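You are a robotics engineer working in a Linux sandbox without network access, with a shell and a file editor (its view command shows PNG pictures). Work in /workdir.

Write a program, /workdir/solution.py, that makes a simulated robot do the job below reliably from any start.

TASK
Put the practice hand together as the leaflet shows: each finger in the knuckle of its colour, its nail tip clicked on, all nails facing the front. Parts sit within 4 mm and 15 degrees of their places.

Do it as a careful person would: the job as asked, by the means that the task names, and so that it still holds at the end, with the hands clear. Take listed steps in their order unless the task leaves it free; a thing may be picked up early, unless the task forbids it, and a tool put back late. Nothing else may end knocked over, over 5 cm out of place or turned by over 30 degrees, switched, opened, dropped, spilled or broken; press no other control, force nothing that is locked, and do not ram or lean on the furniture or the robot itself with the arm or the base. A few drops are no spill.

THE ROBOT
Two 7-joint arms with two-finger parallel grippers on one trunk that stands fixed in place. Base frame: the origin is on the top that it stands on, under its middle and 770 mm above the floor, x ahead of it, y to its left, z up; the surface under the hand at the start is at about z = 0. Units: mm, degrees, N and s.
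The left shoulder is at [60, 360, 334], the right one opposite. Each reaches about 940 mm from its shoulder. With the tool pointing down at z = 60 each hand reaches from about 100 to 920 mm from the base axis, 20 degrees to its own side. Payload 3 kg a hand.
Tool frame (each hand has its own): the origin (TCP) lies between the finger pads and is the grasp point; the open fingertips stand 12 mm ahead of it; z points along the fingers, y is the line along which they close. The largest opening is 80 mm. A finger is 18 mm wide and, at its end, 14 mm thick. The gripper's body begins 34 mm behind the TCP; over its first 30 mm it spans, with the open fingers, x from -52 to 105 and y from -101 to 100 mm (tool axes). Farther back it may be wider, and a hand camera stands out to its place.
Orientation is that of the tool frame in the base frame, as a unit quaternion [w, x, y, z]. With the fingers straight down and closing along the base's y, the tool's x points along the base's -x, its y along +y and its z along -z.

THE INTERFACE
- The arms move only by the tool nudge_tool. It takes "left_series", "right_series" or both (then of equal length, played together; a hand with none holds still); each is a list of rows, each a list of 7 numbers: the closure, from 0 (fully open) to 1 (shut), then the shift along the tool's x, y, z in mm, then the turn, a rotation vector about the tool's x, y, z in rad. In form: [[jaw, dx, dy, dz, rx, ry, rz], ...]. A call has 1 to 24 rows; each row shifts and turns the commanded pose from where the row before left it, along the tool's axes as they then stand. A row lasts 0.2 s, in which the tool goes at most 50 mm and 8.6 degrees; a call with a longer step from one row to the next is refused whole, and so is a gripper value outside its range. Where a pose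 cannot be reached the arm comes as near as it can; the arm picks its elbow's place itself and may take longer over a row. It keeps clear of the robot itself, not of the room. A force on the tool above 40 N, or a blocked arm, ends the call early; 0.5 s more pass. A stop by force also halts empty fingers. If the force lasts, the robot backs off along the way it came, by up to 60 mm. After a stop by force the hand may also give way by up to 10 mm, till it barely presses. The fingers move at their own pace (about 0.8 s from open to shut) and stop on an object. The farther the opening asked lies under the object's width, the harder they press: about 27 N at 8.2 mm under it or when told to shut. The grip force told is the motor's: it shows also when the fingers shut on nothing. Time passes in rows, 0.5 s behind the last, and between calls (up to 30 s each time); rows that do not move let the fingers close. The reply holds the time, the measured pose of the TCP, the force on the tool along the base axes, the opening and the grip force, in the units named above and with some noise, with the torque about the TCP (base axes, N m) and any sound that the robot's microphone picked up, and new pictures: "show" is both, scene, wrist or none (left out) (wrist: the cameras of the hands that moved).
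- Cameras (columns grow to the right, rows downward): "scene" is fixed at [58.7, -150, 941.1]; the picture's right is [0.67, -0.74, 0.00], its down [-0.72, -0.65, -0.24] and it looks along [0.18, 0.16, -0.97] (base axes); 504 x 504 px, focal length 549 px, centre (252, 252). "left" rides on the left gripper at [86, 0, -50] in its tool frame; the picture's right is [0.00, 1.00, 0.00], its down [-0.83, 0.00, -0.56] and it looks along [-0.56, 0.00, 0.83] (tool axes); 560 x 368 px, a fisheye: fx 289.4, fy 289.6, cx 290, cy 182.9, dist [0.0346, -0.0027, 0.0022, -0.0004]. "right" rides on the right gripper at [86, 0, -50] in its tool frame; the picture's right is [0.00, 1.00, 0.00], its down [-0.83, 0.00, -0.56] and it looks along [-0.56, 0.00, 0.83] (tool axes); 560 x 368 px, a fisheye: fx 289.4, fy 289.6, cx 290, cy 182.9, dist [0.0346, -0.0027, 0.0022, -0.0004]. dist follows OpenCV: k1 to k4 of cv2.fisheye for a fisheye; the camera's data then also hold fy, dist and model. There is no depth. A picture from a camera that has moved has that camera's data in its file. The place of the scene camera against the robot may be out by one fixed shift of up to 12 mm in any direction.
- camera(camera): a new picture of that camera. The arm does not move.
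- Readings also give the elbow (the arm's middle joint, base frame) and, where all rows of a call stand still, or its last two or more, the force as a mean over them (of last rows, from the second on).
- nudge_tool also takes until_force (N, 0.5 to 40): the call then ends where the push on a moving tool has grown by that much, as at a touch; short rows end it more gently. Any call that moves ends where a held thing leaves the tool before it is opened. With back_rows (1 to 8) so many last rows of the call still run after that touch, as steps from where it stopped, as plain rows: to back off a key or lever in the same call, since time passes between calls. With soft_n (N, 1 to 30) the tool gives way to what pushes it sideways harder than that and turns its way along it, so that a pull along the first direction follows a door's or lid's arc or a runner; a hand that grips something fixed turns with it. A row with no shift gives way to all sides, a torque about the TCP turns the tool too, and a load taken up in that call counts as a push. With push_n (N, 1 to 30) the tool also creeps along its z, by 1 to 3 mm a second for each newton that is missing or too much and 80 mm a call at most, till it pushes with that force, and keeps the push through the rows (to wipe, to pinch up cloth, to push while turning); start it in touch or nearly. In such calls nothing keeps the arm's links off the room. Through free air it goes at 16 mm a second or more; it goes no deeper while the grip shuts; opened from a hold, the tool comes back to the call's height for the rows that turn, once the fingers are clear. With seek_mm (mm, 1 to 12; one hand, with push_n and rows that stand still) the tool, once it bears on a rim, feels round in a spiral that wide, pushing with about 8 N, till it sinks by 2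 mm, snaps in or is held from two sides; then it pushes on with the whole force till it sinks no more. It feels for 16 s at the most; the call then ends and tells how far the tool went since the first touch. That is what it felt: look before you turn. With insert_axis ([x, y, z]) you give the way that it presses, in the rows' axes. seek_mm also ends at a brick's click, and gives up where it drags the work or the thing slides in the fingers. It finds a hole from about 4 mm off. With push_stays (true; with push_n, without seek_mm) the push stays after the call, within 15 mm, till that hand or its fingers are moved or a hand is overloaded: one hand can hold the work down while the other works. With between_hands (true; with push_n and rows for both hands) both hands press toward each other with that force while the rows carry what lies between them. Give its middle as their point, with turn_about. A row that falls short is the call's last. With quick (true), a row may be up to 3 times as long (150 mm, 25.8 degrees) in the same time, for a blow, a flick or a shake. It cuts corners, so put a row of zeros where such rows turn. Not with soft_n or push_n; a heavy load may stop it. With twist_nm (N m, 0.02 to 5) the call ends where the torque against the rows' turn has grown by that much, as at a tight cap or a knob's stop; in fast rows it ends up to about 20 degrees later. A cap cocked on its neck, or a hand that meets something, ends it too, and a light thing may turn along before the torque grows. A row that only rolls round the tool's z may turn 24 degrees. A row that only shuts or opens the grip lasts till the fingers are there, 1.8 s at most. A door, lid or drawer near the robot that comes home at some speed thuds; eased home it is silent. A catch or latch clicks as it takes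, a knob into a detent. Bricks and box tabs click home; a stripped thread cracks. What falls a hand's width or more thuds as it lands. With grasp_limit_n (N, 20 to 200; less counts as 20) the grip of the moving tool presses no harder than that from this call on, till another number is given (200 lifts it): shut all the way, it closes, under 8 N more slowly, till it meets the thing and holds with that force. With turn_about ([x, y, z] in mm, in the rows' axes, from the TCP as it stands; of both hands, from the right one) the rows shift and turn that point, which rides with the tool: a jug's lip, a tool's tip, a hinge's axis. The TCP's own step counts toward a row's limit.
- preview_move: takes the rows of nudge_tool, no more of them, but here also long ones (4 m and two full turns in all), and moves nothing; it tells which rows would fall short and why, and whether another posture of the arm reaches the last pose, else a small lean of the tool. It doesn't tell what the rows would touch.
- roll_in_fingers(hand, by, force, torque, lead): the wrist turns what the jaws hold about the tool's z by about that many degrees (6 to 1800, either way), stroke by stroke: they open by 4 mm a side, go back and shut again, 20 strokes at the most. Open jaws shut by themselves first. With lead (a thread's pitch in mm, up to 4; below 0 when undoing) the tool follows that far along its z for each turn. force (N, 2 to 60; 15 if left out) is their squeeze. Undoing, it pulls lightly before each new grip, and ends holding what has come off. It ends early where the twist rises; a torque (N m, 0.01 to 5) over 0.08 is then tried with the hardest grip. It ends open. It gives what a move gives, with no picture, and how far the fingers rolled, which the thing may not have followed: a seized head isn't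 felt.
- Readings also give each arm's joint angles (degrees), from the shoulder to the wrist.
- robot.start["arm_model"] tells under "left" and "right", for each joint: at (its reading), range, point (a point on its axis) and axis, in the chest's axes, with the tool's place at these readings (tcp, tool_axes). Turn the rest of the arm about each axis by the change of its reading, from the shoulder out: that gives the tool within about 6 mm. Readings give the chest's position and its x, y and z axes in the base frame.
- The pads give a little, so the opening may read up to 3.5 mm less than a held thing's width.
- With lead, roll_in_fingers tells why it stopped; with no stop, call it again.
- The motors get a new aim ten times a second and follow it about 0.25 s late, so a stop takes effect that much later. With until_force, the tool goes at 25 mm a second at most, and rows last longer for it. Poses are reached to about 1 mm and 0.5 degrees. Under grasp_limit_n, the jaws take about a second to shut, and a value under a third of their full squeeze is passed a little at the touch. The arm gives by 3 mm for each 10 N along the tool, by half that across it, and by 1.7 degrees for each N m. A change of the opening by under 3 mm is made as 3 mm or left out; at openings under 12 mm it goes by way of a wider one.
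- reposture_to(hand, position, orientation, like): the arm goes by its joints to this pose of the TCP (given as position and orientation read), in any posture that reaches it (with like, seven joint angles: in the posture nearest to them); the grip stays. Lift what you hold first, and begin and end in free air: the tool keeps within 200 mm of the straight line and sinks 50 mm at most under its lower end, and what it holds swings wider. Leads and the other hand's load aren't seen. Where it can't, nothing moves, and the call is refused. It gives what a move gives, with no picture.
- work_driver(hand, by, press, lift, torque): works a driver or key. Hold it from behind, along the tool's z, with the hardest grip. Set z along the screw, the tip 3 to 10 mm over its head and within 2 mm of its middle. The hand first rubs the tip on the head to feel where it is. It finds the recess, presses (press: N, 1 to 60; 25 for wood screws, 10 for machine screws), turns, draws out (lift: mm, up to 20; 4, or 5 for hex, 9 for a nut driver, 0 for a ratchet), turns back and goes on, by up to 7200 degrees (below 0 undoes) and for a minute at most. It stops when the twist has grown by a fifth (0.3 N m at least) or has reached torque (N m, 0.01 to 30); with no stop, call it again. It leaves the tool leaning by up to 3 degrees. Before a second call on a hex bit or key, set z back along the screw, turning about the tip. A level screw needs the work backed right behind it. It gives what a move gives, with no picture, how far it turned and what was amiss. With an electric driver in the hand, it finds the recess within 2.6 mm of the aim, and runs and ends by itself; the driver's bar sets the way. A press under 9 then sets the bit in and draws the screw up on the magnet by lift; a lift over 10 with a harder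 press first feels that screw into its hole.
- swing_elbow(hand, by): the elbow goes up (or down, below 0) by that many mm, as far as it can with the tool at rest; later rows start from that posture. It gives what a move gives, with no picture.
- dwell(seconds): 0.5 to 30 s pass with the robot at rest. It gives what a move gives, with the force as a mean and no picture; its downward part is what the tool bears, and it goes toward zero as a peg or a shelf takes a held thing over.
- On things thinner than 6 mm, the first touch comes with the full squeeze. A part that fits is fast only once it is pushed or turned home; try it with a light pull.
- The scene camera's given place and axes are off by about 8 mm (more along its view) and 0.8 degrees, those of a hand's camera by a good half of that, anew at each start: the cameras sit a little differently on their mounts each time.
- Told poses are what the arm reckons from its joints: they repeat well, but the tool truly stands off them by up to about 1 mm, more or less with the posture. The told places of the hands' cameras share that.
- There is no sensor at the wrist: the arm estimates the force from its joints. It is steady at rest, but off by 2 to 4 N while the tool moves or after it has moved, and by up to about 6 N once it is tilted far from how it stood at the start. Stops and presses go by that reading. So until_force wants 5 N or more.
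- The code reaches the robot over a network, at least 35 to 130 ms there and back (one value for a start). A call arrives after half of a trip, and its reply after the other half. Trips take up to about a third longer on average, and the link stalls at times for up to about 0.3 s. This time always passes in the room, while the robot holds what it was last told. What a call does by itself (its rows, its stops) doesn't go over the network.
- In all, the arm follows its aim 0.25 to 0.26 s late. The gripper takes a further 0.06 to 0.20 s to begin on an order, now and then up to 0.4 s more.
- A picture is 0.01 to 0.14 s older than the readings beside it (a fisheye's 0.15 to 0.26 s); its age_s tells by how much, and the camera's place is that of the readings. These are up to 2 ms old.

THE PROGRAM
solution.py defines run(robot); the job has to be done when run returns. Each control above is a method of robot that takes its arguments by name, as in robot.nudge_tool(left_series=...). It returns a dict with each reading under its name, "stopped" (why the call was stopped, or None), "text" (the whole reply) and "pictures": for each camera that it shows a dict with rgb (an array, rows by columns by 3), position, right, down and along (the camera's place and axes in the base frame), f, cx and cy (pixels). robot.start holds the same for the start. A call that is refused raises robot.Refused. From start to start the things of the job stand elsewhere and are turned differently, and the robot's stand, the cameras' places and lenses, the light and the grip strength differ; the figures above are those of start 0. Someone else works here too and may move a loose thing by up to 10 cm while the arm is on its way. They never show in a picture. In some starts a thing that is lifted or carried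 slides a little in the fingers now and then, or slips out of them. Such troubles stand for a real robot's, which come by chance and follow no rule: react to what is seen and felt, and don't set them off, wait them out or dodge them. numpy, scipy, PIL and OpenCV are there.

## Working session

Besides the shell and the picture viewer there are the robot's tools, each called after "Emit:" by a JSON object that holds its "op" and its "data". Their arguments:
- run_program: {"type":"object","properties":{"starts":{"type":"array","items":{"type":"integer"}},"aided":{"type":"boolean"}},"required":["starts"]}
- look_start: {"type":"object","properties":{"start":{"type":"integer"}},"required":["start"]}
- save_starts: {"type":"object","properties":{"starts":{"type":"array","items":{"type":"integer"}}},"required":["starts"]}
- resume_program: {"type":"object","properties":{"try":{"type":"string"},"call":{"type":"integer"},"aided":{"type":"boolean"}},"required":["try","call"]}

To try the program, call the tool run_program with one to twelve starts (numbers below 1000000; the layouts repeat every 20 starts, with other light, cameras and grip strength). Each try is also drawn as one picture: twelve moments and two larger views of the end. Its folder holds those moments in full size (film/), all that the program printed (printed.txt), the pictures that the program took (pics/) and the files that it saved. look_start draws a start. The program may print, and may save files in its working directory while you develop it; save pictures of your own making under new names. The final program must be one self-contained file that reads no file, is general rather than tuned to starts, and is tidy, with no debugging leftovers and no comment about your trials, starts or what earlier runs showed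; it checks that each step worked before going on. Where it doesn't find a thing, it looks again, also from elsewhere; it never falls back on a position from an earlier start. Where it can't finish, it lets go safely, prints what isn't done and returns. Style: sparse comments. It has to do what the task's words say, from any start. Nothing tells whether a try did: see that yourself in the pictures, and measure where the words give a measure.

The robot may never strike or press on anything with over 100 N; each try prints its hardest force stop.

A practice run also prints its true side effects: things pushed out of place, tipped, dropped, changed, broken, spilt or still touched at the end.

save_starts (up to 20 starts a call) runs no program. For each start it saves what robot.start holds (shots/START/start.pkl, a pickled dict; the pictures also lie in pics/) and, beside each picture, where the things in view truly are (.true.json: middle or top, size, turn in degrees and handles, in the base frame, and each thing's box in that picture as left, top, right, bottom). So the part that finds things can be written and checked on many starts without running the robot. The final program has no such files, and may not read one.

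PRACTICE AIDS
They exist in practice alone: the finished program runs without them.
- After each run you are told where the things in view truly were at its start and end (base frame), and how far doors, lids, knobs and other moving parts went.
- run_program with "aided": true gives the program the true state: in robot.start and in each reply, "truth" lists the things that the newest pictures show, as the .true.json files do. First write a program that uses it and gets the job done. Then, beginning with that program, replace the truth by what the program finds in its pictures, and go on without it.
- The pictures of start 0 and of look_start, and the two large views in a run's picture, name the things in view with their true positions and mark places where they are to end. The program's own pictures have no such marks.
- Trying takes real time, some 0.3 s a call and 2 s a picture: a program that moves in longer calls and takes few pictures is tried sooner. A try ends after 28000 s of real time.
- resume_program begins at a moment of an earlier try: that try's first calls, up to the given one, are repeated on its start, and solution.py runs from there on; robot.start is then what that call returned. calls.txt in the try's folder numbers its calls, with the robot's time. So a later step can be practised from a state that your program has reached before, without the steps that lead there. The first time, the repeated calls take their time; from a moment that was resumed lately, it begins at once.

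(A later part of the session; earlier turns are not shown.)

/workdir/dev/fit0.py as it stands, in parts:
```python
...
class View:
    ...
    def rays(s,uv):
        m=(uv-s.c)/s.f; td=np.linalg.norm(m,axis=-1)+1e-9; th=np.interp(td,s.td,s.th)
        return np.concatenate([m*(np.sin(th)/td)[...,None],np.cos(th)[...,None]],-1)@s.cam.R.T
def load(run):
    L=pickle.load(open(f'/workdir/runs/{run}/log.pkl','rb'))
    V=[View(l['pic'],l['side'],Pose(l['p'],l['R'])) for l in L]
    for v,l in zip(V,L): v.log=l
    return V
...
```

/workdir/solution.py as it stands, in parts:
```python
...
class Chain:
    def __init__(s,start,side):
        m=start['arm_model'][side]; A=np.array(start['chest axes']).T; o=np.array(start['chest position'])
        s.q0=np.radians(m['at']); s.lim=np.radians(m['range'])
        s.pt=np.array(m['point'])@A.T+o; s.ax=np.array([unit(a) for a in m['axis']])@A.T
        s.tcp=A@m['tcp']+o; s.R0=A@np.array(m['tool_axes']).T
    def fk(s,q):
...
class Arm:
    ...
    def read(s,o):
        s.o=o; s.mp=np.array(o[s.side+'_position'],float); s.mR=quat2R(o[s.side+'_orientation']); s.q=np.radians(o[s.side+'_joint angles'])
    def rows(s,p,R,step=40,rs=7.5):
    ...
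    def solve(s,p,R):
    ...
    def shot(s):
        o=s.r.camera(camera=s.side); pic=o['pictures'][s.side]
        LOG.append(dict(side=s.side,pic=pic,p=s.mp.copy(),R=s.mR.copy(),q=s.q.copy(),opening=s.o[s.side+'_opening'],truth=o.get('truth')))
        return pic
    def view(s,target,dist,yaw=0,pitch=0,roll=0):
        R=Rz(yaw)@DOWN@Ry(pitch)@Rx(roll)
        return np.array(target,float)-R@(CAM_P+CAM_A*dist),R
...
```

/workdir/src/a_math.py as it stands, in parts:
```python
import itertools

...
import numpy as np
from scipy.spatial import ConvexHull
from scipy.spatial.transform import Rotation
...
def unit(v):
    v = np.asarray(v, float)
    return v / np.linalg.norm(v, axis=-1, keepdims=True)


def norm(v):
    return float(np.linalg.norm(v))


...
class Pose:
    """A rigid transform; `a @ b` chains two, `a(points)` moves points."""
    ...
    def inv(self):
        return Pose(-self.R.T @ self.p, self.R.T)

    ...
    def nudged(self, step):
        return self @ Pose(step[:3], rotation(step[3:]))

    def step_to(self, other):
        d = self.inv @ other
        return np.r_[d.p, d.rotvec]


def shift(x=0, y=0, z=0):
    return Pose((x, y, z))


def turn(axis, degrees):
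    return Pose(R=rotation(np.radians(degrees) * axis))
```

View /workdir/v/a.png

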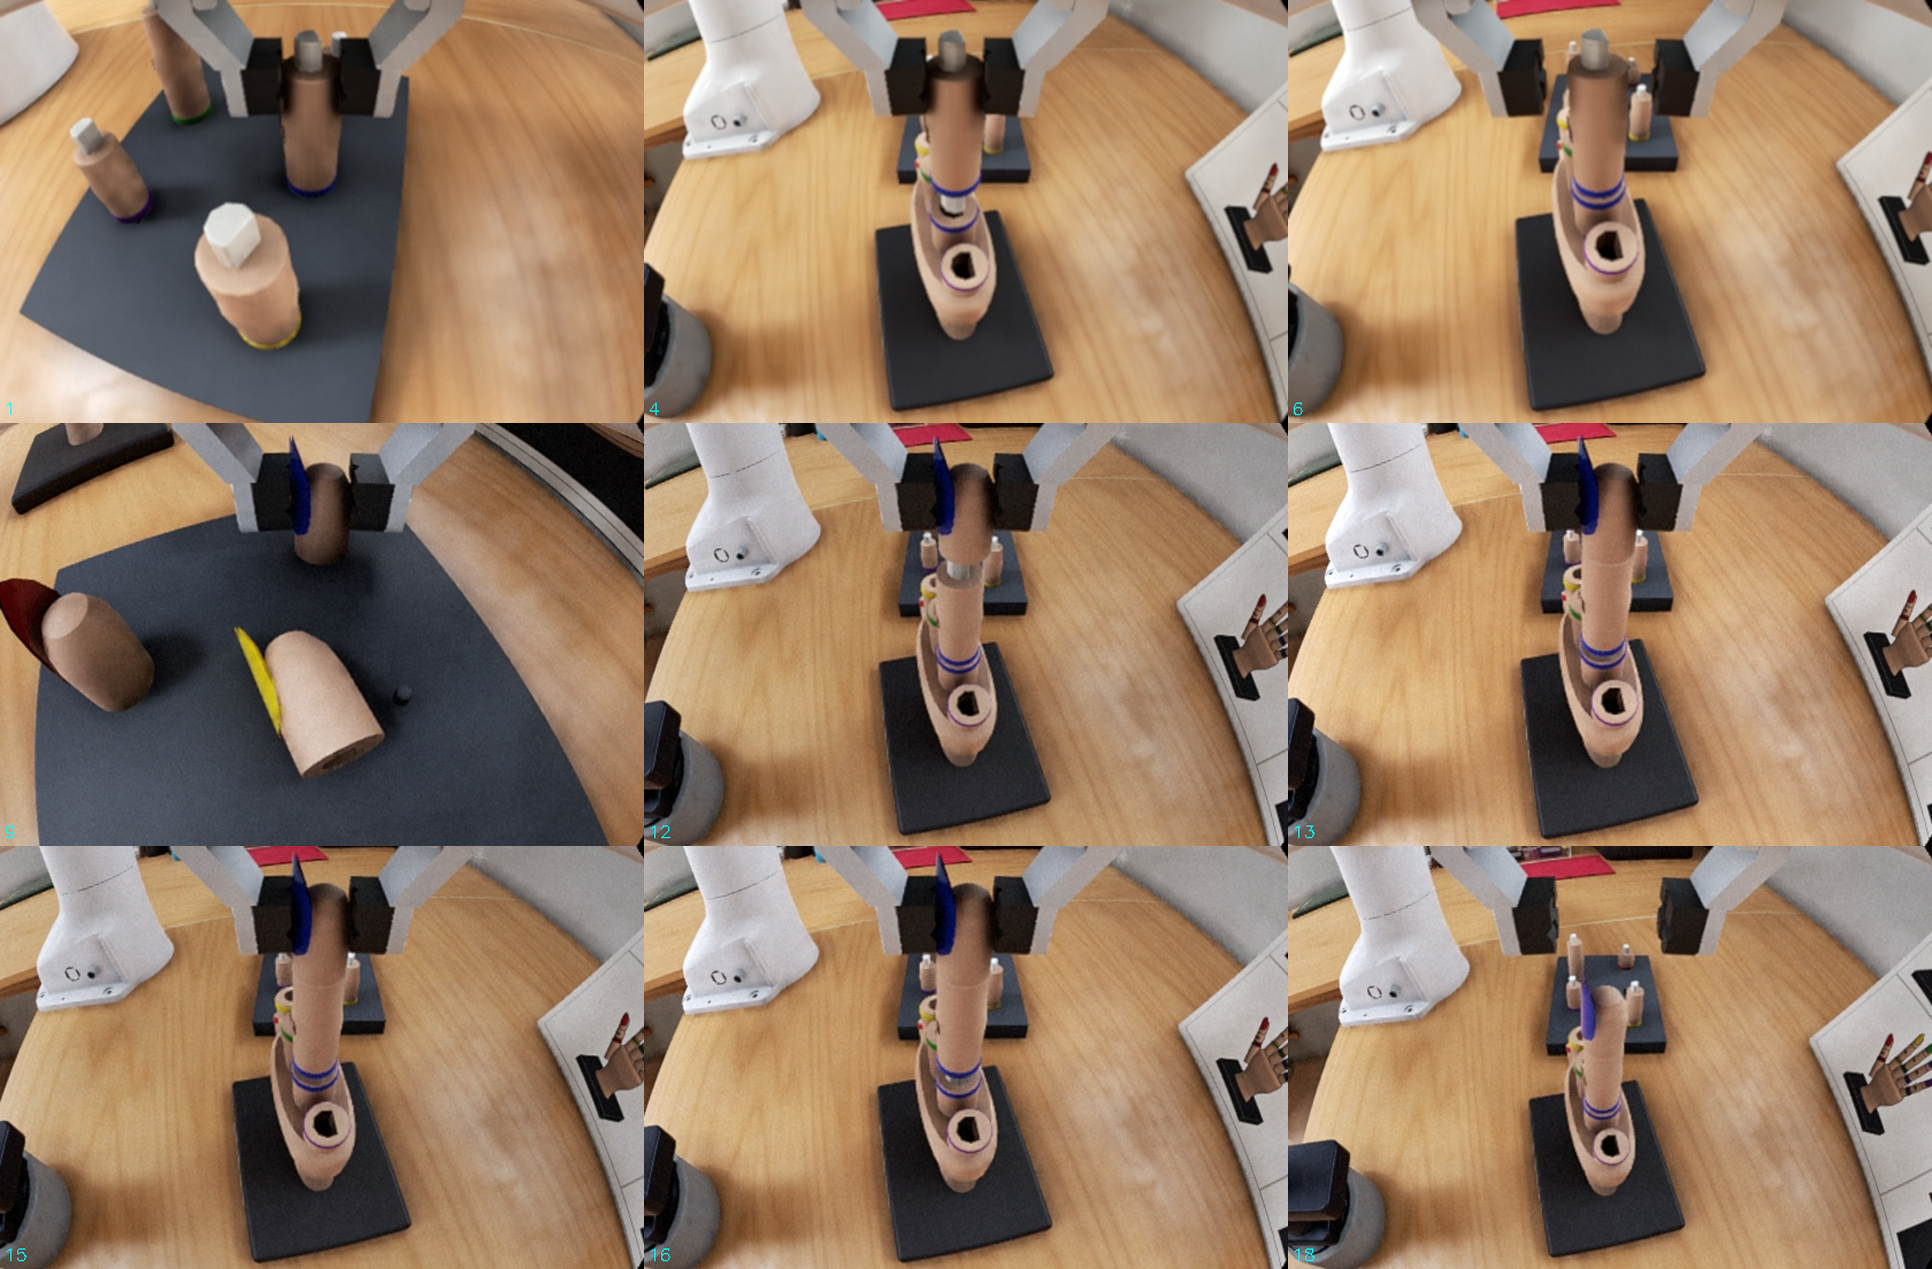

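```bash
cd /workdir
python3 -c "
import json
S={}
for s in range(20):
    for t in json.load(open(f'shots/{s}/pics/000_scene.true.json'))['things']: S.setdefault(t['name'],set()).add(tuple(t['size']))
for k,v in S.items(): print(k,v)
"
cat > src/b_shapes.py <<'EOF'

# Shapes. A part's z runs from its foot to its top and its nail faces -y.

NONE, SKIN, WHITE, DARK, RED, YELLOW, GREEN, BLUE, PURPLE, JAW = range(10)
Digit = namedtuple("Digit", "name colour radius length tip_radius knuckle_radius x z fan")
DIGITS = [
    Digit("middle", GREEN, 9.2, 57.0, 8.75, 10.35, -11.0, 131.0, 0),
    Digit("ring", BLUE, 8.8, 51.0, 8.35, 9.95, 14.0, 128.0, 6),
    Digit("index", YELLOW, 9.0, 47.0, 8.6, 10.2, -35.8, 127.0, -8),
    Digit("little", PURPLE, 8.2, 35.0, 7.8, 9.4, 38.0, 119.0, 14),
    Digit("thumb", RED, 10.1, 25.0, 9.5, 11.3, -63.6, 90.0, -33),
]
ROOT_PEG, TOP_PEG, TIP_BODY = 14.3, 8.0, 27.7
FACET = 22.5


def box(x, y, z):
    return np.array(list(itertools.product(x, y, z)), float)


def lathe(profile, sides=24):
    a = np.arange(sides) * 2 * np.pi / sides
    grow = 2 / (1 + np.cos(np.pi / sides))
    return np.array([(grow * r * np.cos(b), grow * r * np.sin(b), z) for z, r in profile for b in a])


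def keyed(radius, flat, heights):
    """An octagonal prism with a flat at the back: the shape of pegs and sockets."""
    a = np.radians([180, 225, 270, 315, 360])
    half = radius - flat * np.tan(np.pi / 8)
    outline = [*zip(radius * np.cos(a), radius * np.sin(a)), (half, flat), (-half, flat)]
    return np.array([(x, y, z) for x, y in outline for z in heights])


class Piece:
    """A convex solid of one material, perhaps with a dark hole in its face."""

    def __init__(self, label, corners, hole=None):
        self.hull = ConvexHull(corners)
        self.label, self.hole = label, hole
        self.corners = self.hull.points[self.hull.vertices]
        planes = self.hull.equations
        self.planes = planes[np.unique(planes.round(4), axis=0, return_index=True)[1]].astype(np.float32)
        self.centre = (self.corners.max(0) + self.corners.min(0)) / 2
        self.radius = np.linalg.norm(self.corners - self.centre, axis=1).max()

    def gap(self, points):
        return (points.astype(np.float32) @ self.planes[:, :3].T + self.planes[:, 3]).max(1)

    def labels(self, points):
        if self.hole is None:
            return np.full(len(points), self.label)
        return np.where(self.hole.gap(points) < 0, DARK, self.label)

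    def hit(self, origin, rays):
        """The distance along each ray to the piece, inf for a miss."""
        distance = np.full(len(rays), np.inf)
        c = self.centre - origin
        near = np.flatnonzero(c @ c - (rays @ c) ** 2 < self.radius ** 2)
        inside = -(self.planes[:, :3] @ origin + self.planes[:, 3]).astype(np.float32)
        if len(near) and (inside < 0).any():
            inverse = rays[near].astype(np.float32) @ self.planes[:, :3].T / (inside + 1e-9)
            enter, leave = inverse[:, inside < 0].min(1), inverse[:, inside >= 0].max(1)
            ok = (enter > 0) & (enter > leave)
            distance[near[ok]] = 1 / enter[ok]
        return distance

    def sample(self, spacing):
        """Points and normals spread evenly over the surface."""
        tri = self.hull.points[self.hull.simplices]
        area = np.linalg.norm(np.cross(tri[:, 1] - tri[:, 0], tri[:, 2] - tri[:, 0]), axis=1) / 2
        k = np.arange(int(area.sum() / spacing ** 2)) + 0.5
        face = np.searchsorted(np.cumsum(area), k * spacing ** 2)
        u, v = np.sqrt(k * 0.7548777 % 1), k * 0.5698403 % 1
        return np.einsum("nk,nkj->nj", np.c_[1 - u, u * v, u - u * v], tri[face]), self.hull.equations[face, :3]


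class Shape:
    def __init__(self, pieces, spacing):
        self.pieces, self.spacing = pieces, spacing
        self.corners = np.vstack([p.corners for p in pieces])
        self.centre = (self.corners.max(0) + self.corners.min(0)) / 2
        self.radius = np.linalg.norm(self.corners - self.centre, axis=1).max()
        found = []
        for piece in pieces:
            points, normals = piece.sample(spacing)
            shown = self.gap(points + 0.1 * normals) > 0
            found.append((points[shown], normals[shown], piece.labels(points[shown])))
        self.points, self.normals, self.labels = map(np.concatenate, zip(*found))
        self.probes = np.vstack([self.points] + [p.corners[::1 + len(p.corners) // 40] for p in pieces])

    def gap(self, points):
        return np.min([p.gap(points) for p in self.pieces], axis=0)


class Thing:
    def __init__(self, name, shape, pose=None):
        self.name, self.shape, self.pose = name, shape, pose

    def at(self, pose):
        other = copy.copy(self)
        other.pose = pose
        return other

    @property
    def centre(self):
        return self.pose(self.shape.centre)

    def gap(self, other, limit=40.0):
        """The free distance to another thing, as far as it is under the limit."""
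        if norm(self.centre - other.centre) > self.shape.radius + other.shape.radius + limit:
            return limit
        for a, b in ((self, other), (other, self)):
            points = (a.pose.inv @ b.pose)(b.shape.probes)
            low, high = a.shape.corners.min(0) - limit, a.shape.corners.max(0) + limit
            points = points[((points > low) & (points < high)).all(1)]
            if len(points):
                limit = min(limit, float(a.shape.gap(points).min()))
        return limit


class Part(Thing):
    """A finger or a nail tip."""

    def __init__(self, digit, is_tip):
        shape = tip_shape(digit) if is_tip else finger_shape(digit)
        super().__init__(digit.name + (" nail tip" if is_tip else " finger"), shape)
        self.digit, self.is_tip = digit, is_tip
        self.radius = digit.tip_radius if is_tip else digit.radius
        self.length = TIP_BODY if is_tip else digit.length
        self.hold_height = 22.5 if is_tip else digit.length - 2
        self.travel = TOP_PEG if is_tip else ROOT_PEG
        self.seat = knuckle(digit) @ shift(z=digit.length if is_tip else 0)
        self.seated = False


def knuckle(digit):
    return shift(digit.x, 0, digit.z) @ turn(Y, digit.fan)


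def finger_shape(digit):
    r, length = digit.radius, digit.length
    return Shape([
        Piece(SKIN, lathe([(0, r), (0.38 * length, r + 0.15), (0.55 * length, r + 0.4), (length, r - 0.8)])),
        Piece(digit.colour, lathe([(1, r + 0.3), (5, r + 0.3)])),
        Piece(WHITE, keyed(4.3, 2.2, (length, length + TOP_PEG))),
        Piece(WHITE, keyed(5.6, 2.8, (-ROOT_PEG, 0))),
    ], 2.5)


def tip_shape(digit):
    r, k = digit.tip_radius, digit.tip_radius / 8.5
    sections = [(8.5, 2.8, 0.3, 0), (11, 6.5, 0.5, 2.1), (18, 7.5, 0.5, 3.2), (26, 7.2, 0.5, 3.1),
                (33, 5.6, 0.4, 1.6), (36.3, 3.2, 0.1, 0.8), (38.1, 0.8, -0.3, 0.3)]
    nail = [(half * k * s, -r - ridge + (ridge + edge * k) * s * s, z)
            for z, half, ridge, edge in sections for s in np.linspace(-1, 1, 7)]
    body = lathe([(0, r), (14, r + 0.3), (22, r - 0.4 * k), (TIP_BODY, r - 3.3 * k)])
    return Shape([Piece(SKIN, body, hole=Piece(DARK, keyed(4.6, 2.4, (-1, 0.1)))), Piece(digit.colour, nail)], 2.5)


def hand_shape():
    def palm(rings):
        return np.vstack([lathe([(z, 1)]) * (a, b, 1) for z, a, b in rings])

    pieces = [Piece(DARK, box((-75, 75), (-55, 55), (0, 14))),
              Piece(SKIN, palm([(14, 31, 20), (36, 30, 18)])),
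              Piece(SKIN, palm([(36, 30, 18), (62, 44, 17), (88, 47, 15), (98, 44, 13)]))]
    for digit in DIGITS:
        place, r = knuckle(digit), digit.knuckle_radius
        hole = Piece(DARK, place(keyed(5.93, 3.0, (-0.1, 1))))
        pieces.append(Piece(SKIN, place(lathe([(-32, r), (0, r)])), hole))
        pieces.append(Piece(digit.colour, place(lathe([(-4.9, r + 0.2), (-1, r + 0.2)]))))
    return Shape(pieces, 4)


def plate_shape(length, width, height):
    return Shape([Piece(DARK, box((-length / 2, length / 2), (-width / 2, width / 2), (0, height)))], 8)


def leaflet_shape():
    side = [(0, 0), (134, 265), (193, 0)]
    return Shape([Piece(WHITE, [(x, y, z) for x in (-210, 210) for y, z in side])], 20)


@functools.lru_cache(None)
def gripper_shape(opening):
    half = opening / 2
    pieces = [Piece(JAW, np.vstack([box((-x, x), (-y, y), (z,)) for x, y, z in
                                    ((14, 98, -33), (25, 103, -70), (32, 103, -112))])),
              Piece(JAW, box((-53, -25), (-19, 19), (-86, -44)))]
    camera = [(73, -59), (90, -46), (112, -74), (93, -90), (25, -102), (25, -85)]
    pieces.append(Piece(JAW, [(x, y, z) for x, z in camera for y in (-15, 15)]))
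    for s in (-1, 1):
        pieces.append(Piece(JAW, box((-9.5, 9.5), (s * half, s * (half + 14.5)), (-8.5, 11.5))))
        pieces.append(Piece(JAW, np.vstack([box((-10, 10), (s * (half + 8), s * (half + 16)), (-7,)),
                                            box((-12, 12), (s * (half + 13), s * (half + 29)), (-34, -24))])))
    return Shape(pieces, 8)

EOF
sed -i 's/^import itertools$/import copy\nimport functools\nimport itertools\nfrom collections import namedtuple/; s/import ConvexHull$/import ConvexHull, cKDTree/' src/a_math.py
cat > src/d_arm.py <<'EOF'

# Arms: kinematics and moves.

DOWN = turn(Y, 180)
JOINT_MARGIN = np.radians([8, 6, 8, 5, 10, 8, 10])
LINK_RADII = np.array([74, 70, 66, 66, 66, 66, 66, 64, 64, 64, 64, 62, 55, 50, 56, 58, 55, 55, 62.0])
TRUNK_LINKS = 6


class Trouble(Exception):
    """A step did not go as planned."""


def turns(axis, angles):
    k = np.cross(np.eye(3), axis)
    return np.eye(3) + np.sin(angles)[:, None, None] * k + (1 - np.cos(angles))[:, None, None] * (k @ k)


class Chain:
    """The joints of one arm. Postures come in rows, many at a time."""

    def __init__(self, start, side):
        model = start["arm_model"][side]
        chest = Pose(start["chest position"], np.array(start["chest axes"]).T)
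        self.zero, self.limits = np.radians(model["at"]), np.radians(model["range"])
        self.points, self.axes = chest(model["point"]), unit(model["axis"]) @ chest.R.T
        self.tool = chest @ Pose(model["tcp"], Rotation.from_matrix(np.array(model["tool_axes"]).T).as_matrix())
        self.shoulder = self.points[1]

    def forward(self, q):
        R, t = np.tile(np.eye(3), (len(q), 1, 1)), np.zeros((len(q), 3))
        points, axes = [], []
        for i in range(7):
            points.append(R @ self.points[i] + t)
            axes.append(R @ self.axes[i])
            R = R @ turns(self.axes[i], q[:, i] - self.zero[i])
            t = points[-1] - R @ self.points[i]
        return R @ self.tool.p + t, R @ self.tool.R, np.stack(points, 1), np.stack(axes, 1)

    def pose(self, q):
        p, R, _, _ = self.forward(q[None])
        return Pose(p[0], R[0])

    def converge(self, pose, q, rounds, elbow=None):
        """Damped least squares from the postures q; tells which of them arrive."""
        q = q.copy()
        for _ in range(rounds):
            p, R, points, axes = self.forward(q)
            error = np.c_[(pose.p - p) / 300, Rotation.from_matrix(pose.R @ R.transpose(0, 2, 1)).as_rotvec()]
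            J = np.concatenate([np.cross(axes, p[:, None] - points) / 300, axes], axis=2)
            arrived = np.linalg.norm(error, axis=1) < 2e-3
            if elbow is not None:
                pull = np.cross(axes, points[:, 3:4] - points) * (np.arange(7) < 3)[:, None]
                J, error = np.concatenate([J, pull / 2000], axis=2), np.c_[error, (elbow - points[:, 3]) / 2000]
            elif arrived.all():
                break
            step = np.linalg.solve(J @ J.transpose(0, 2, 1) + 2e-4 * np.eye(7), J @ error[..., None])[..., 0]
            q += step / np.maximum(1, np.abs(step).max(1, keepdims=True) / 0.4)
            q[:, :6] = np.clip(q[:, :6], self.limits[:6, 0], self.limits[:6, 1])
        return q, arrived

    def slack(self, q):
        return (np.minimum(q - self.limits[:, 0], self.limits[:, 1] - q) - JOINT_MARGIN).min(-1)

    def postures(self, pose):
        """Postures that reach the pose, each with a measure of its awkwardness, best first."""
        reach = pose((0, 0, -207)) - self.shoulder
        side = unit(np.cross(Z, reach))
        up = unit(np.cross(reach, side))
        swing, twist = np.radians(list(itertools.product((0, -20, 20, -40, 40, -60, 60), (0, -100, 100)))).T
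        elbow = self.shoulder + 0.4 * reach + 300 * (np.outer(np.cos(swing), up) + np.outer(np.sin(swing), side))
        q = np.tile([np.arctan2(reach[1], reach[0]) * self.axes[0, 2], -0.3, 0, 2.1, 0, 1.1, 0], (len(swing), 1))
        q[:, 4] = twist
        q, arrived = self.converge(pose, self.converge(pose, q, 22, elbow)[0], 8)
        middle = self.limits[6].mean()
        q[:, 6] = (q[:, 6] - middle + np.pi) % (2 * np.pi) - np.pi + middle
        cost = np.abs(swing) + 0.3 * np.abs(q[:, 2]) + 0.3 * np.abs(q[:, 4]) + 4 * np.maximum(0, 0.2 - self.slack(q))
        found = []
        for i in np.argsort(cost):
            if arrived[i] and self.slack(q[i]) > 0 and all(np.abs(q[i] - other).max() > 0.1 for _, other in found):
                found.append((cost[i], q[i]))
        return found

    def follow(self, q, poses):
        """The postures that straight moves through the poses lead to, or None."""
        path, least = [], min(0, self.slack(q)) - 0.02
        for pose in poses:
            q, arrived = self.converge(pose, q.reshape(1, 7), 8)
            if not arrived[0] or self.slack(q[0]) < least:
                return None
            path.append(q[0])
        return path

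    def spheres(self, q):
        """The middles of spheres, with LINK_RADII, that cover the links."""
        p, R, points, axes = (a[0] for a in self.forward(q[None]))
        shoulder, upper, elbow, wrist = points[1:5]
        along = axes[4] * np.sign(axes[4] @ (wrist - elbow))
        return np.array(
            [shoulder - h * Z for h in (305, 260, 190, 110)]
            + [shoulder + s * axes[1] for s in (-58, 58)]
            + [shoulder + f * (upper - shoulder) for f in (0.4, 0.75)]
            + [elbow + s * axes[3] for s in (-55, 55)]
            + [wrist - d * along + s * axes[5] for d, s in ((370, 0), (270, 0), (180, 45), (90, 75), (0, 75), (0, 0))]
            + [p - d * R[:, 2] for d in (240, 190, 140)])


def between(a, b, step=25.0, degrees=8.0):
    """Poses along the straight move from a to b, ending with b."""
    d = a.step_to(b)
    n = int(np.ceil(max(1e-6, norm(d[:3]) / step, np.degrees(norm(d[3:])) / degrees)))
    return [a.nudged(d * k / n) for k in range(1, n + 1)]


class Arm:
    def __init__(self, robot, side):
        self.robot, self.side = robot, side
        self.chain = Chain(robot.start, side)
        self.read(robot.start)
        self.aim, self.jaw = self.pose, 1 - self.opening / 80
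        self.camera = Camera(robot.start["pictures"][side], self.pose)
        self.load, self.hold = None, None

    def read(self, reply):
        w, x, y, z = reply[self.side + "_orientation"]
        self.pose = Pose(reply[self.side + "_position"], Rotation.from_quat([x, y, z, w]).as_matrix())
        self.q = np.radians(reply[self.side + "_joint angles"])
        self.opening = reply[self.side + "_opening"]
        self.force = np.array(reply[self.side + "_force"])
        self.stopped, self.text = reply["stopped"], reply["text"]

    def gripper(self, pose=None, opening=None):
        return Thing("gripper", gripper_shape(round(self.opening if opening is None else opening)), pose or self.pose)

    def play(self, rows, **options):
        rows = [[float(np.clip(self.jaw, 0, 1)), *map(float, row)] for row in rows]
        self.read(self.robot.nudge_tool(**{self.side + "_series": rows}, **options))

    def line(self, goal, step=45.0, settle=1, **options):
        """Moves straight to the goal; tells whether it got there without a stop."""
        poses = [self.aim] + between(self.aim, goal, step) + [goal] * settle
        for i in range(0, len(poses) - 1, 24):
            leg = poses[i:i + 25]
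            self.play([a.step_to(b) for a, b in zip(leg, leg[1:])], **options)
            if "lies on the row's line" in self.text:
                way = unit(goal.p - leg[0].p)
                self.aim = Pose(leg[0].p + way * (way @ (self.pose.p - leg[0].p)), goal.R)
                return False
            if self.stopped or "out of reach" in self.text:
                self.aim = self.pose
                return False
            self.aim = leg[-1]
        return True

    def go(self, goal, step=45.0, **options):
        if not self.line(goal, step, **options):
            raise Trouble(f"the {self.side} arm was stopped: {self.stopped or 'out of reach'}")

    def swing(self, q, goal):
        x, y, z, w = Rotation.from_matrix(goal.R).as_quat().tolist()
        try:
            self.read(self.robot.reposture_to(hand=self.side, position=goal.p.tolist(), orientation=[w, x, y, z],
                                              like=np.degrees(q).tolist()))
        except self.robot.Refused as refusal:
            raise Trouble(f"the {self.side} arm cannot swing there: {refusal}")
        self.aim = self.pose if self.stopped else goal
        if self.stopped:
            raise Trouble(f"the {self.side} arm was stopped: {self.stopped}")

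    def jaws(self, opening):
        self.jaw = 1 - opening / 80
        self.play(np.zeros((2, 6)))

    def look(self):
        return View(self.robot.camera(camera=self.side)["pictures"][self.side], self)

EOF
cat > src/e_room.py <<'EOF'

# The room: what stands where, and safe ways through it.

Route = namedtuple("Route", "cost arm q poses")


class Room:
    def __init__(self, robot):
        self.arms = [Arm(robot, "left"), Arm(robot, "right")]
        self.hand = Thing("practice hand", hand_shape())
        self.block = Thing("finger block", plate_shape(170, 130, 20))
        self.board = Thing("nail tip board", plate_shape(170, 130, 12))
        self.leaflet = Thing("leaflet", leaflet_shape())
        self.fingers = [Part(digit, False) for digit in DIGITS]
        self.tips = [Part(digit, True) for digit in DIGITS]
        self.parts = self.fingers + self.tips
        self.posts = np.array([(25, 0, 40, 85)] + [(5, 0, z, 45) for z in range(130, 1000, 60)]
                              + [(*robot.start["pictures"]["scene"]["position"], 60)], float)
        self.rest = {}
        for arm in self.arms:
            outward = np.sign(arm.chain.shoulder[1])
            pose = Pose(arm.chain.shoulder + (250, 110 * outward, 230)) @ turn(Z, 25 * outward) @ DOWN
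            self.rest[arm] = Route(0, arm, arm.chain.postures(pose)[0][1], [pose])

    def other(self, arm):
        return self.arms[arm is self.arms[0]]

    def things(self, *but):
        """All that is known to stand in the room."""
        every = [self.hand, self.block, self.board, self.leaflet] + self.parts
        held = [arm.load for arm in self.arms]
        return [t for t in every if t.pose is not None and t not in held and t not in but]

    @property
    def cruise_height(self):
        tops = [t.pose(t.shape.corners)[:, 2].max() for t in self.things(self.leaflet)]
        return max(tops + [135]) + 45

    def room_gap(self, tool, things, limit=40.0):
        """The free distance from a gripper or a part to the table and the things."""
        gap = min(limit, tool.pose(tool.shape.corners)[:, 2].min())
        for thing in things:
            gap = thing.gap(tool, gap) if gap > 0 else gap
        return gap

    def arm_gap(self, arm, q, other_q):
        """The free distance from an arm in a posture to the robot itself and the large things."""
        other = self.other(arm)
        mine, theirs = arm.chain.spheres(q), other.chain.spheres(other_q)
        moving, radii = mine[TRUNK_LINKS:], LINK_RADII[TRUNK_LINKS:]
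        balls = np.vstack([np.c_[theirs, LINK_RADII], self.posts])
        gaps = [(np.linalg.norm(moving[:, None] - balls[:, :3], axis=2) - radii[:, None] - balls[:, 3]).min(),
                (moving[:, 2] - radii).min()]
        balls = np.vstack([balls, np.c_[mine, LINK_RADII][:TRUNK_LINKS + 2]])
        gripper = arm.gripper(arm.chain.pose(q), 40)
        gaps.append((cKDTree(gripper.pose(gripper.shape.probes)).query(balls[:, :3])[0] - balls[:, 3]).min())
        for thing in [other.gripper(other.chain.pose(other_q))] + self.things(self.block, self.board, *self.parts):
            gaps.append((thing.shape.gap(thing.pose.inv(moving)) - radii).min())
        return min(gaps)

    def route(self, arm, poses, other_q=None):
        """The best posture from which the arm can pass through the poses, while the other arm rests."""
        other_q = self.rest[self.other(arm)].q if other_q is None else other_q
        way = [p for a, b in zip(poses, poses[1:]) for p in between(a, b, 50, 15)]
        best = None
        for cost, q in arm.chain.postures(poses[0])[:7]:
            if best and best.cost < cost:
                break
            path = arm.chain.follow(q, way)
            if path is not None:
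                gap = min(self.arm_gap(arm, step, other_q) for step in [q] + path[::-2])
                cost += max(0, 1 - gap / 30)
                if gap > 3 and (not best or cost < best.cost):
                    best = Route(cost, arm, q, poses)
        return best

    def raised(self, pose, below=0.0):
        """The pose lifted till the gripper, and what hangs below it, clear all that stands on the table."""
        lowest = min(pose(gripper_shape(80).corners)[:, 2].min(), pose.p[2] - below)
        return Pose(pose.p + Z * max(0, self.cruise_height - lowest), pose.R)

    def is_clear(self, arm, postures, margin):
        other = self.other(arm)
        things = self.things() + [other.gripper()]
        for q in postures:
            pose = arm.chain.pose(q)
            tools = [arm.gripper(pose)] + ([arm.load.at(pose @ arm.hold)] if arm.load else [])
            if self.arm_gap(arm, q, other.q) < 0 or any(self.room_gap(t, things, margin) < margin for t in tools):
                return False
        return True

    def travel(self, route):
        """Brings the arm to the first pose of a route, in the route's posture."""
        arm, goal = route.arm, route.poses[0]
        path = arm.chain.follow(arm.q, between(arm.aim, goal))
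        if path and np.abs(path[-1] - route.q).max() < 0.2 and self.is_clear(arm, path, 15):
            return arm.go(goal)
        arm.go(self.raised(arm.aim, 75 if arm.load else 0), settle=0)
        for q in self.joint_path(arm, route.q):
            arm.swing(q, goal if q is route.q else arm.chain.pose(q))

    def joint_path(self, arm, goal):
        def steps(a, b, size):
            return np.linspace(a, b, 2 + int(np.abs((b - a) * (1, 1, 1, 1, 0.6, 0.6, 0.4)).max() / size))[1:]

        def higher(q, height):
            pose = arm.chain.pose(q)
            return arm.chain.converge(Pose(pose.p + height * Z, pose.R), q[None], 12)[0][0]

        middle, rest = (arm.q + goal) / 2, self.rest[arm].q
        detours = ([], [higher(middle, 80)], [higher(arm.q, 80), higher(goal, 80)],
                   [higher(arm.q, 170), higher(middle, 200), higher(goal, 170)], [higher(arm.q, 100), rest],
                   [higher(arm.q, 100), rest, higher(goal, 150)])
        for detour in detours:
            legs = list(zip([arm.q] + detour, detour + [goal]))
            if all(self.is_clear(arm, steps(a, b, 0.06), 12) for a, b in legs):
                return [q for a, b in legs for q in steps(a, b, 0.7)][:-1] + [goal]
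        raise Trouble(f"the {arm.side} arm finds no clear way")

    def park(self, arm):
        if np.abs(arm.q - self.rest[arm].q).max() > 0.25:
            self.travel(self.rest[arm])

    def take_over(self, route):
        """Parks the other arm and travels."""
        self.park(self.other(route.arm))
        self.travel(route)

EOF
cat > src/c_vision.py <<'EOF'

class Camera:
    def __init__(self, picture, tool):
        self.told = tool.inv @ Pose(picture["position"], picture_axes(picture))
        self.mount = Pose((86, 0, -50), self.told.R)


def picture_axes(picture):
    return Rotation.from_matrix(np.array([picture["right"], picture["down"], picture["along"]]).T).as_matrix()

class View:
    def __init__(self, picture, arm):
        LOG.append(dict(side=arm.side,pic=picture,p=arm.pose.p,R=arm.pose.R,q=arm.q,opening=arm.opening,tag=TAG[0]))
LOG=[]; TAG=['']
EOF
cat > dev/truth.py <<'EOF'
import pickle, time
COL={'red':'thumb','yellow':'index','green':'middle','blue':'ring','purple':'little'}
def short(n):
    w=n.split()
    if w[0] in COL: return COL[w[0]]+' nail tip'
    if n=='practice thumb': return 'thumb finger'
    if w[-1]=='finger': return w[1]+' finger'
    if w[-1]=='leaflet': return 'leaflet'
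    return n
class Spy:
    """records truth from every reply"""
    def __init__(s,robot):
        s._r=robot; s.start=robot.start; s.Refused=robot.Refused; s.truth={}; s._up(robot.start)
    def _up(s,o):
        for t in o.get('truth') or []: s.truth[short(t['name'])]=t
        return o
    def __getattr__(s,k):
        f=getattr(s._r,k)
        return lambda **kw: s._up(f(**kw))
EOF
cat > dev/e7.py <<'EOF'
def viewpoint(arm,target,dist,yaw,pitch):
    R=turn(Z,yaw)@DOWN@turn(Y,pitch)
    return Pose(np.array(target,float)-R(arm.camera.mount((0,0,dist))),R.R)
def run(robot):
    robot=Spy(robot); room=Room(robot); L,R=room.arms
    def snap(arm,target,dist,yaw,pitch,tag):
        t0=time.time(); TAG[0]=tag
        p=viewpoint(arm,target,dist,yaw,pitch)
        if room.room_gap(arm.gripper(p),room.things())<20: print('blocked',tag); return
        r=room.route(arm,[p])
        if r is None: print('no route',tag,yaw); return
        try: room.take_over(r)
        except Trouble as e: print(tag,e); return
        arm.play(np.zeros((1,6))); arm.look()
        print(tag,arm.side,p.p.round(),np.degrees(r.q).round(),np.abs(np.degrees(arm.q-r.q)).max().round(1),arm.aim.step_to(arm.pose)[:3].round(1),round(time.time()-t0,1))
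    for a in room.arms: a.go(Pose(a.aim.p+[-40,0,max(0,380-a.aim.p[2])],a.aim.R))
    T=robot.truth
    def setup():
        for t in (room.hand,room.block,room.board):
            if t.name in T: t.pose=shift(*T[t.name]['centre'][:2])@turn(Z,T[t.name]['yaw'])
        room.leaflet.pose=shift(*T['leaflet']['centre'][:2])@turn(Z,T['leaflet']['yaw'])@shift(y=-96.5)
    setup()
    for arm,s in ((L,-1),(R,1)):
        snap(arm,(320,0,0),390,0,15,'over')
        snap(arm,(290,230*s,0),330,60*s,15,'over')
        snap(arm,(290,230*s,0),330,150*s,10,'over')
        setup()
        pl=room.board if s<0 else room.block
        c=pl.pose.p+[0,0,25 if s<0 else 45]
        for yaw,pi in ((180,10),(90,15),(0,0)): snap(arm,c,200,yaw*s,pi,'board' if s<0 else 'block')
        if s>0:
            c=np.array(T['thumb finger']['centre'])
            for yaw,pi in ((0,15),(90,15),(180,10)): snap(arm,c,180,yaw,pi,'thumb')
        snap(arm,room.hand.pose.p+[0,0,115],170,45*s,15,'hand')
    pickle.dump(dict(log=LOG,truth=dict(T),start={k:v for k,v in robot.start.items() if k!='truth'}),open('data.pkl','wb'))
EOF
cat src/a_math.py src/b_shapes.py src/c_vision.py src/d_arm.py src/e_room.py dev/truth.py dev/e7.py > solution.py
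cat > dev/t.py <<'EOF'
exec(open('/workdir/solution.py').read())
class Rb: start=pickle.load(open('/workdir/shots/0/start.pkl','rb'))
t=time.time(); room=Room(Rb); print(time.time()-t)
for a in room.arms:
    print(np.degrees(room.rest[a].q).round(), a.chain.pose(a.q).p)
    for yaw in range(0,360,30):
        t=time.time(); r=room.route(a,[shift(300,230,200)@turn(Z,yaw)@DOWN,shift(300,230,40)@turn(Z,yaw)@DOWN]); print(a.side,yaw,r and (round(r.cost,2),np.degrees(r.q).round()),round(time.time()-t,3))
EOF
python3 dev/t.py
```

```text
practice hand {(150.0, 110.0, 131.0)}
practice thumb {(21.0, 21.0, 48.0)}
practice index finger {(19.0, 19.0, 70.0)}
practice middle finger {(19.0, 19.0, 80.0)}
practice ring finger {(19.0, 19.0, 74.0)}
practice little finger {(17.0, 17.0, 57.0)}
red nail tip {(19.0, 20.0, 38.0)}
yellow nail tip {(17.0, 18.0, 38.0)}
green nail tip {(18.0, 18.0, 38.0)}
blue nail tip {(17.0, 18.0, 38.0)}
purple nail tip {(16.0, 16.0, 38.0)}
practice hand leaflet {(420.0, 193.0, 265.0)}
nail tip board {(170.0, 130.0, 17.0)}
finger block {(170.0, 130.0, 20.0)}
hair roller {(40.0, 40.0, 60.0)}
0.06779026985168457
[-24. -47.   0. 125.  -0. 102.   1.] [578.05403341  66.59439498 293.6382456 ]
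left 0 None 0.01
left 30 None 0.01
left 60 None 0.01
left 90 None 0.01
left 120 None 0.01
left 150 None 0.01
left 180 None 0.01
left 210 None 0.01
left 240 None 0.01
left 270 None 0.01
left 300 None 0.01
left 330 None 0.01
[-24. -47.   0. 125.   0. 102.   1.] [ 429.34129922 -312.88026164  331.9688833 ]
right 0 (np.float64(0.0), array([ 68.,  24.,  -0., 106.,   0.,  50.,  68.])) 0.021
right 30 (np.float64(0.0), array([ 68.,  24.,  -0., 106.,   0.,  50.,  38.])) 0.017
right 60 (np.float64(0.0), array([ 68.,  24.,  -0., 106.,   0.,  50.,   8.])) 0.018
right 90 (np.float64(0.0), array([ 68.,  24.,  -0., 106.,   0.,  50., -22.])) 0.018
right 120 (np.float64(0.0), array([ 68.,  24.,  -0., 106.,   0.,  50., -52.])) 0.017
right 150 (np.float64(0.0), array([ 68.,  24.,  -0., 106.,   0.,  50., -82.])) 0.017
right 180 (np.float64(0.0), array([  68.,   24.,   -0.,  106.,    0.,   50., -112.])) 0.017
right 210 (np.float64(0.0), array([  68.,   24.,   -0.,  106.,    0.,   50., -142.])) 0.017
right 240 (np.float64(0.0), array([  68.,   24.,   -0.,  106.,    0.,   50., -172.])) 0.017
right 270 (np.float64(0.68), array([  32.,   30.,   40.,  106.,  -23.,   53., -187.])) 0.017
right 300 (np.float64(2.48), array([   8.,   60.,   78.,  102.,  -62.,   74., -198.])) 0.043
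right 330 (np.float64(0.02), array([ 68.,  24.,  -0., 106.,   0.,  50.,  98.])) 0.017
```

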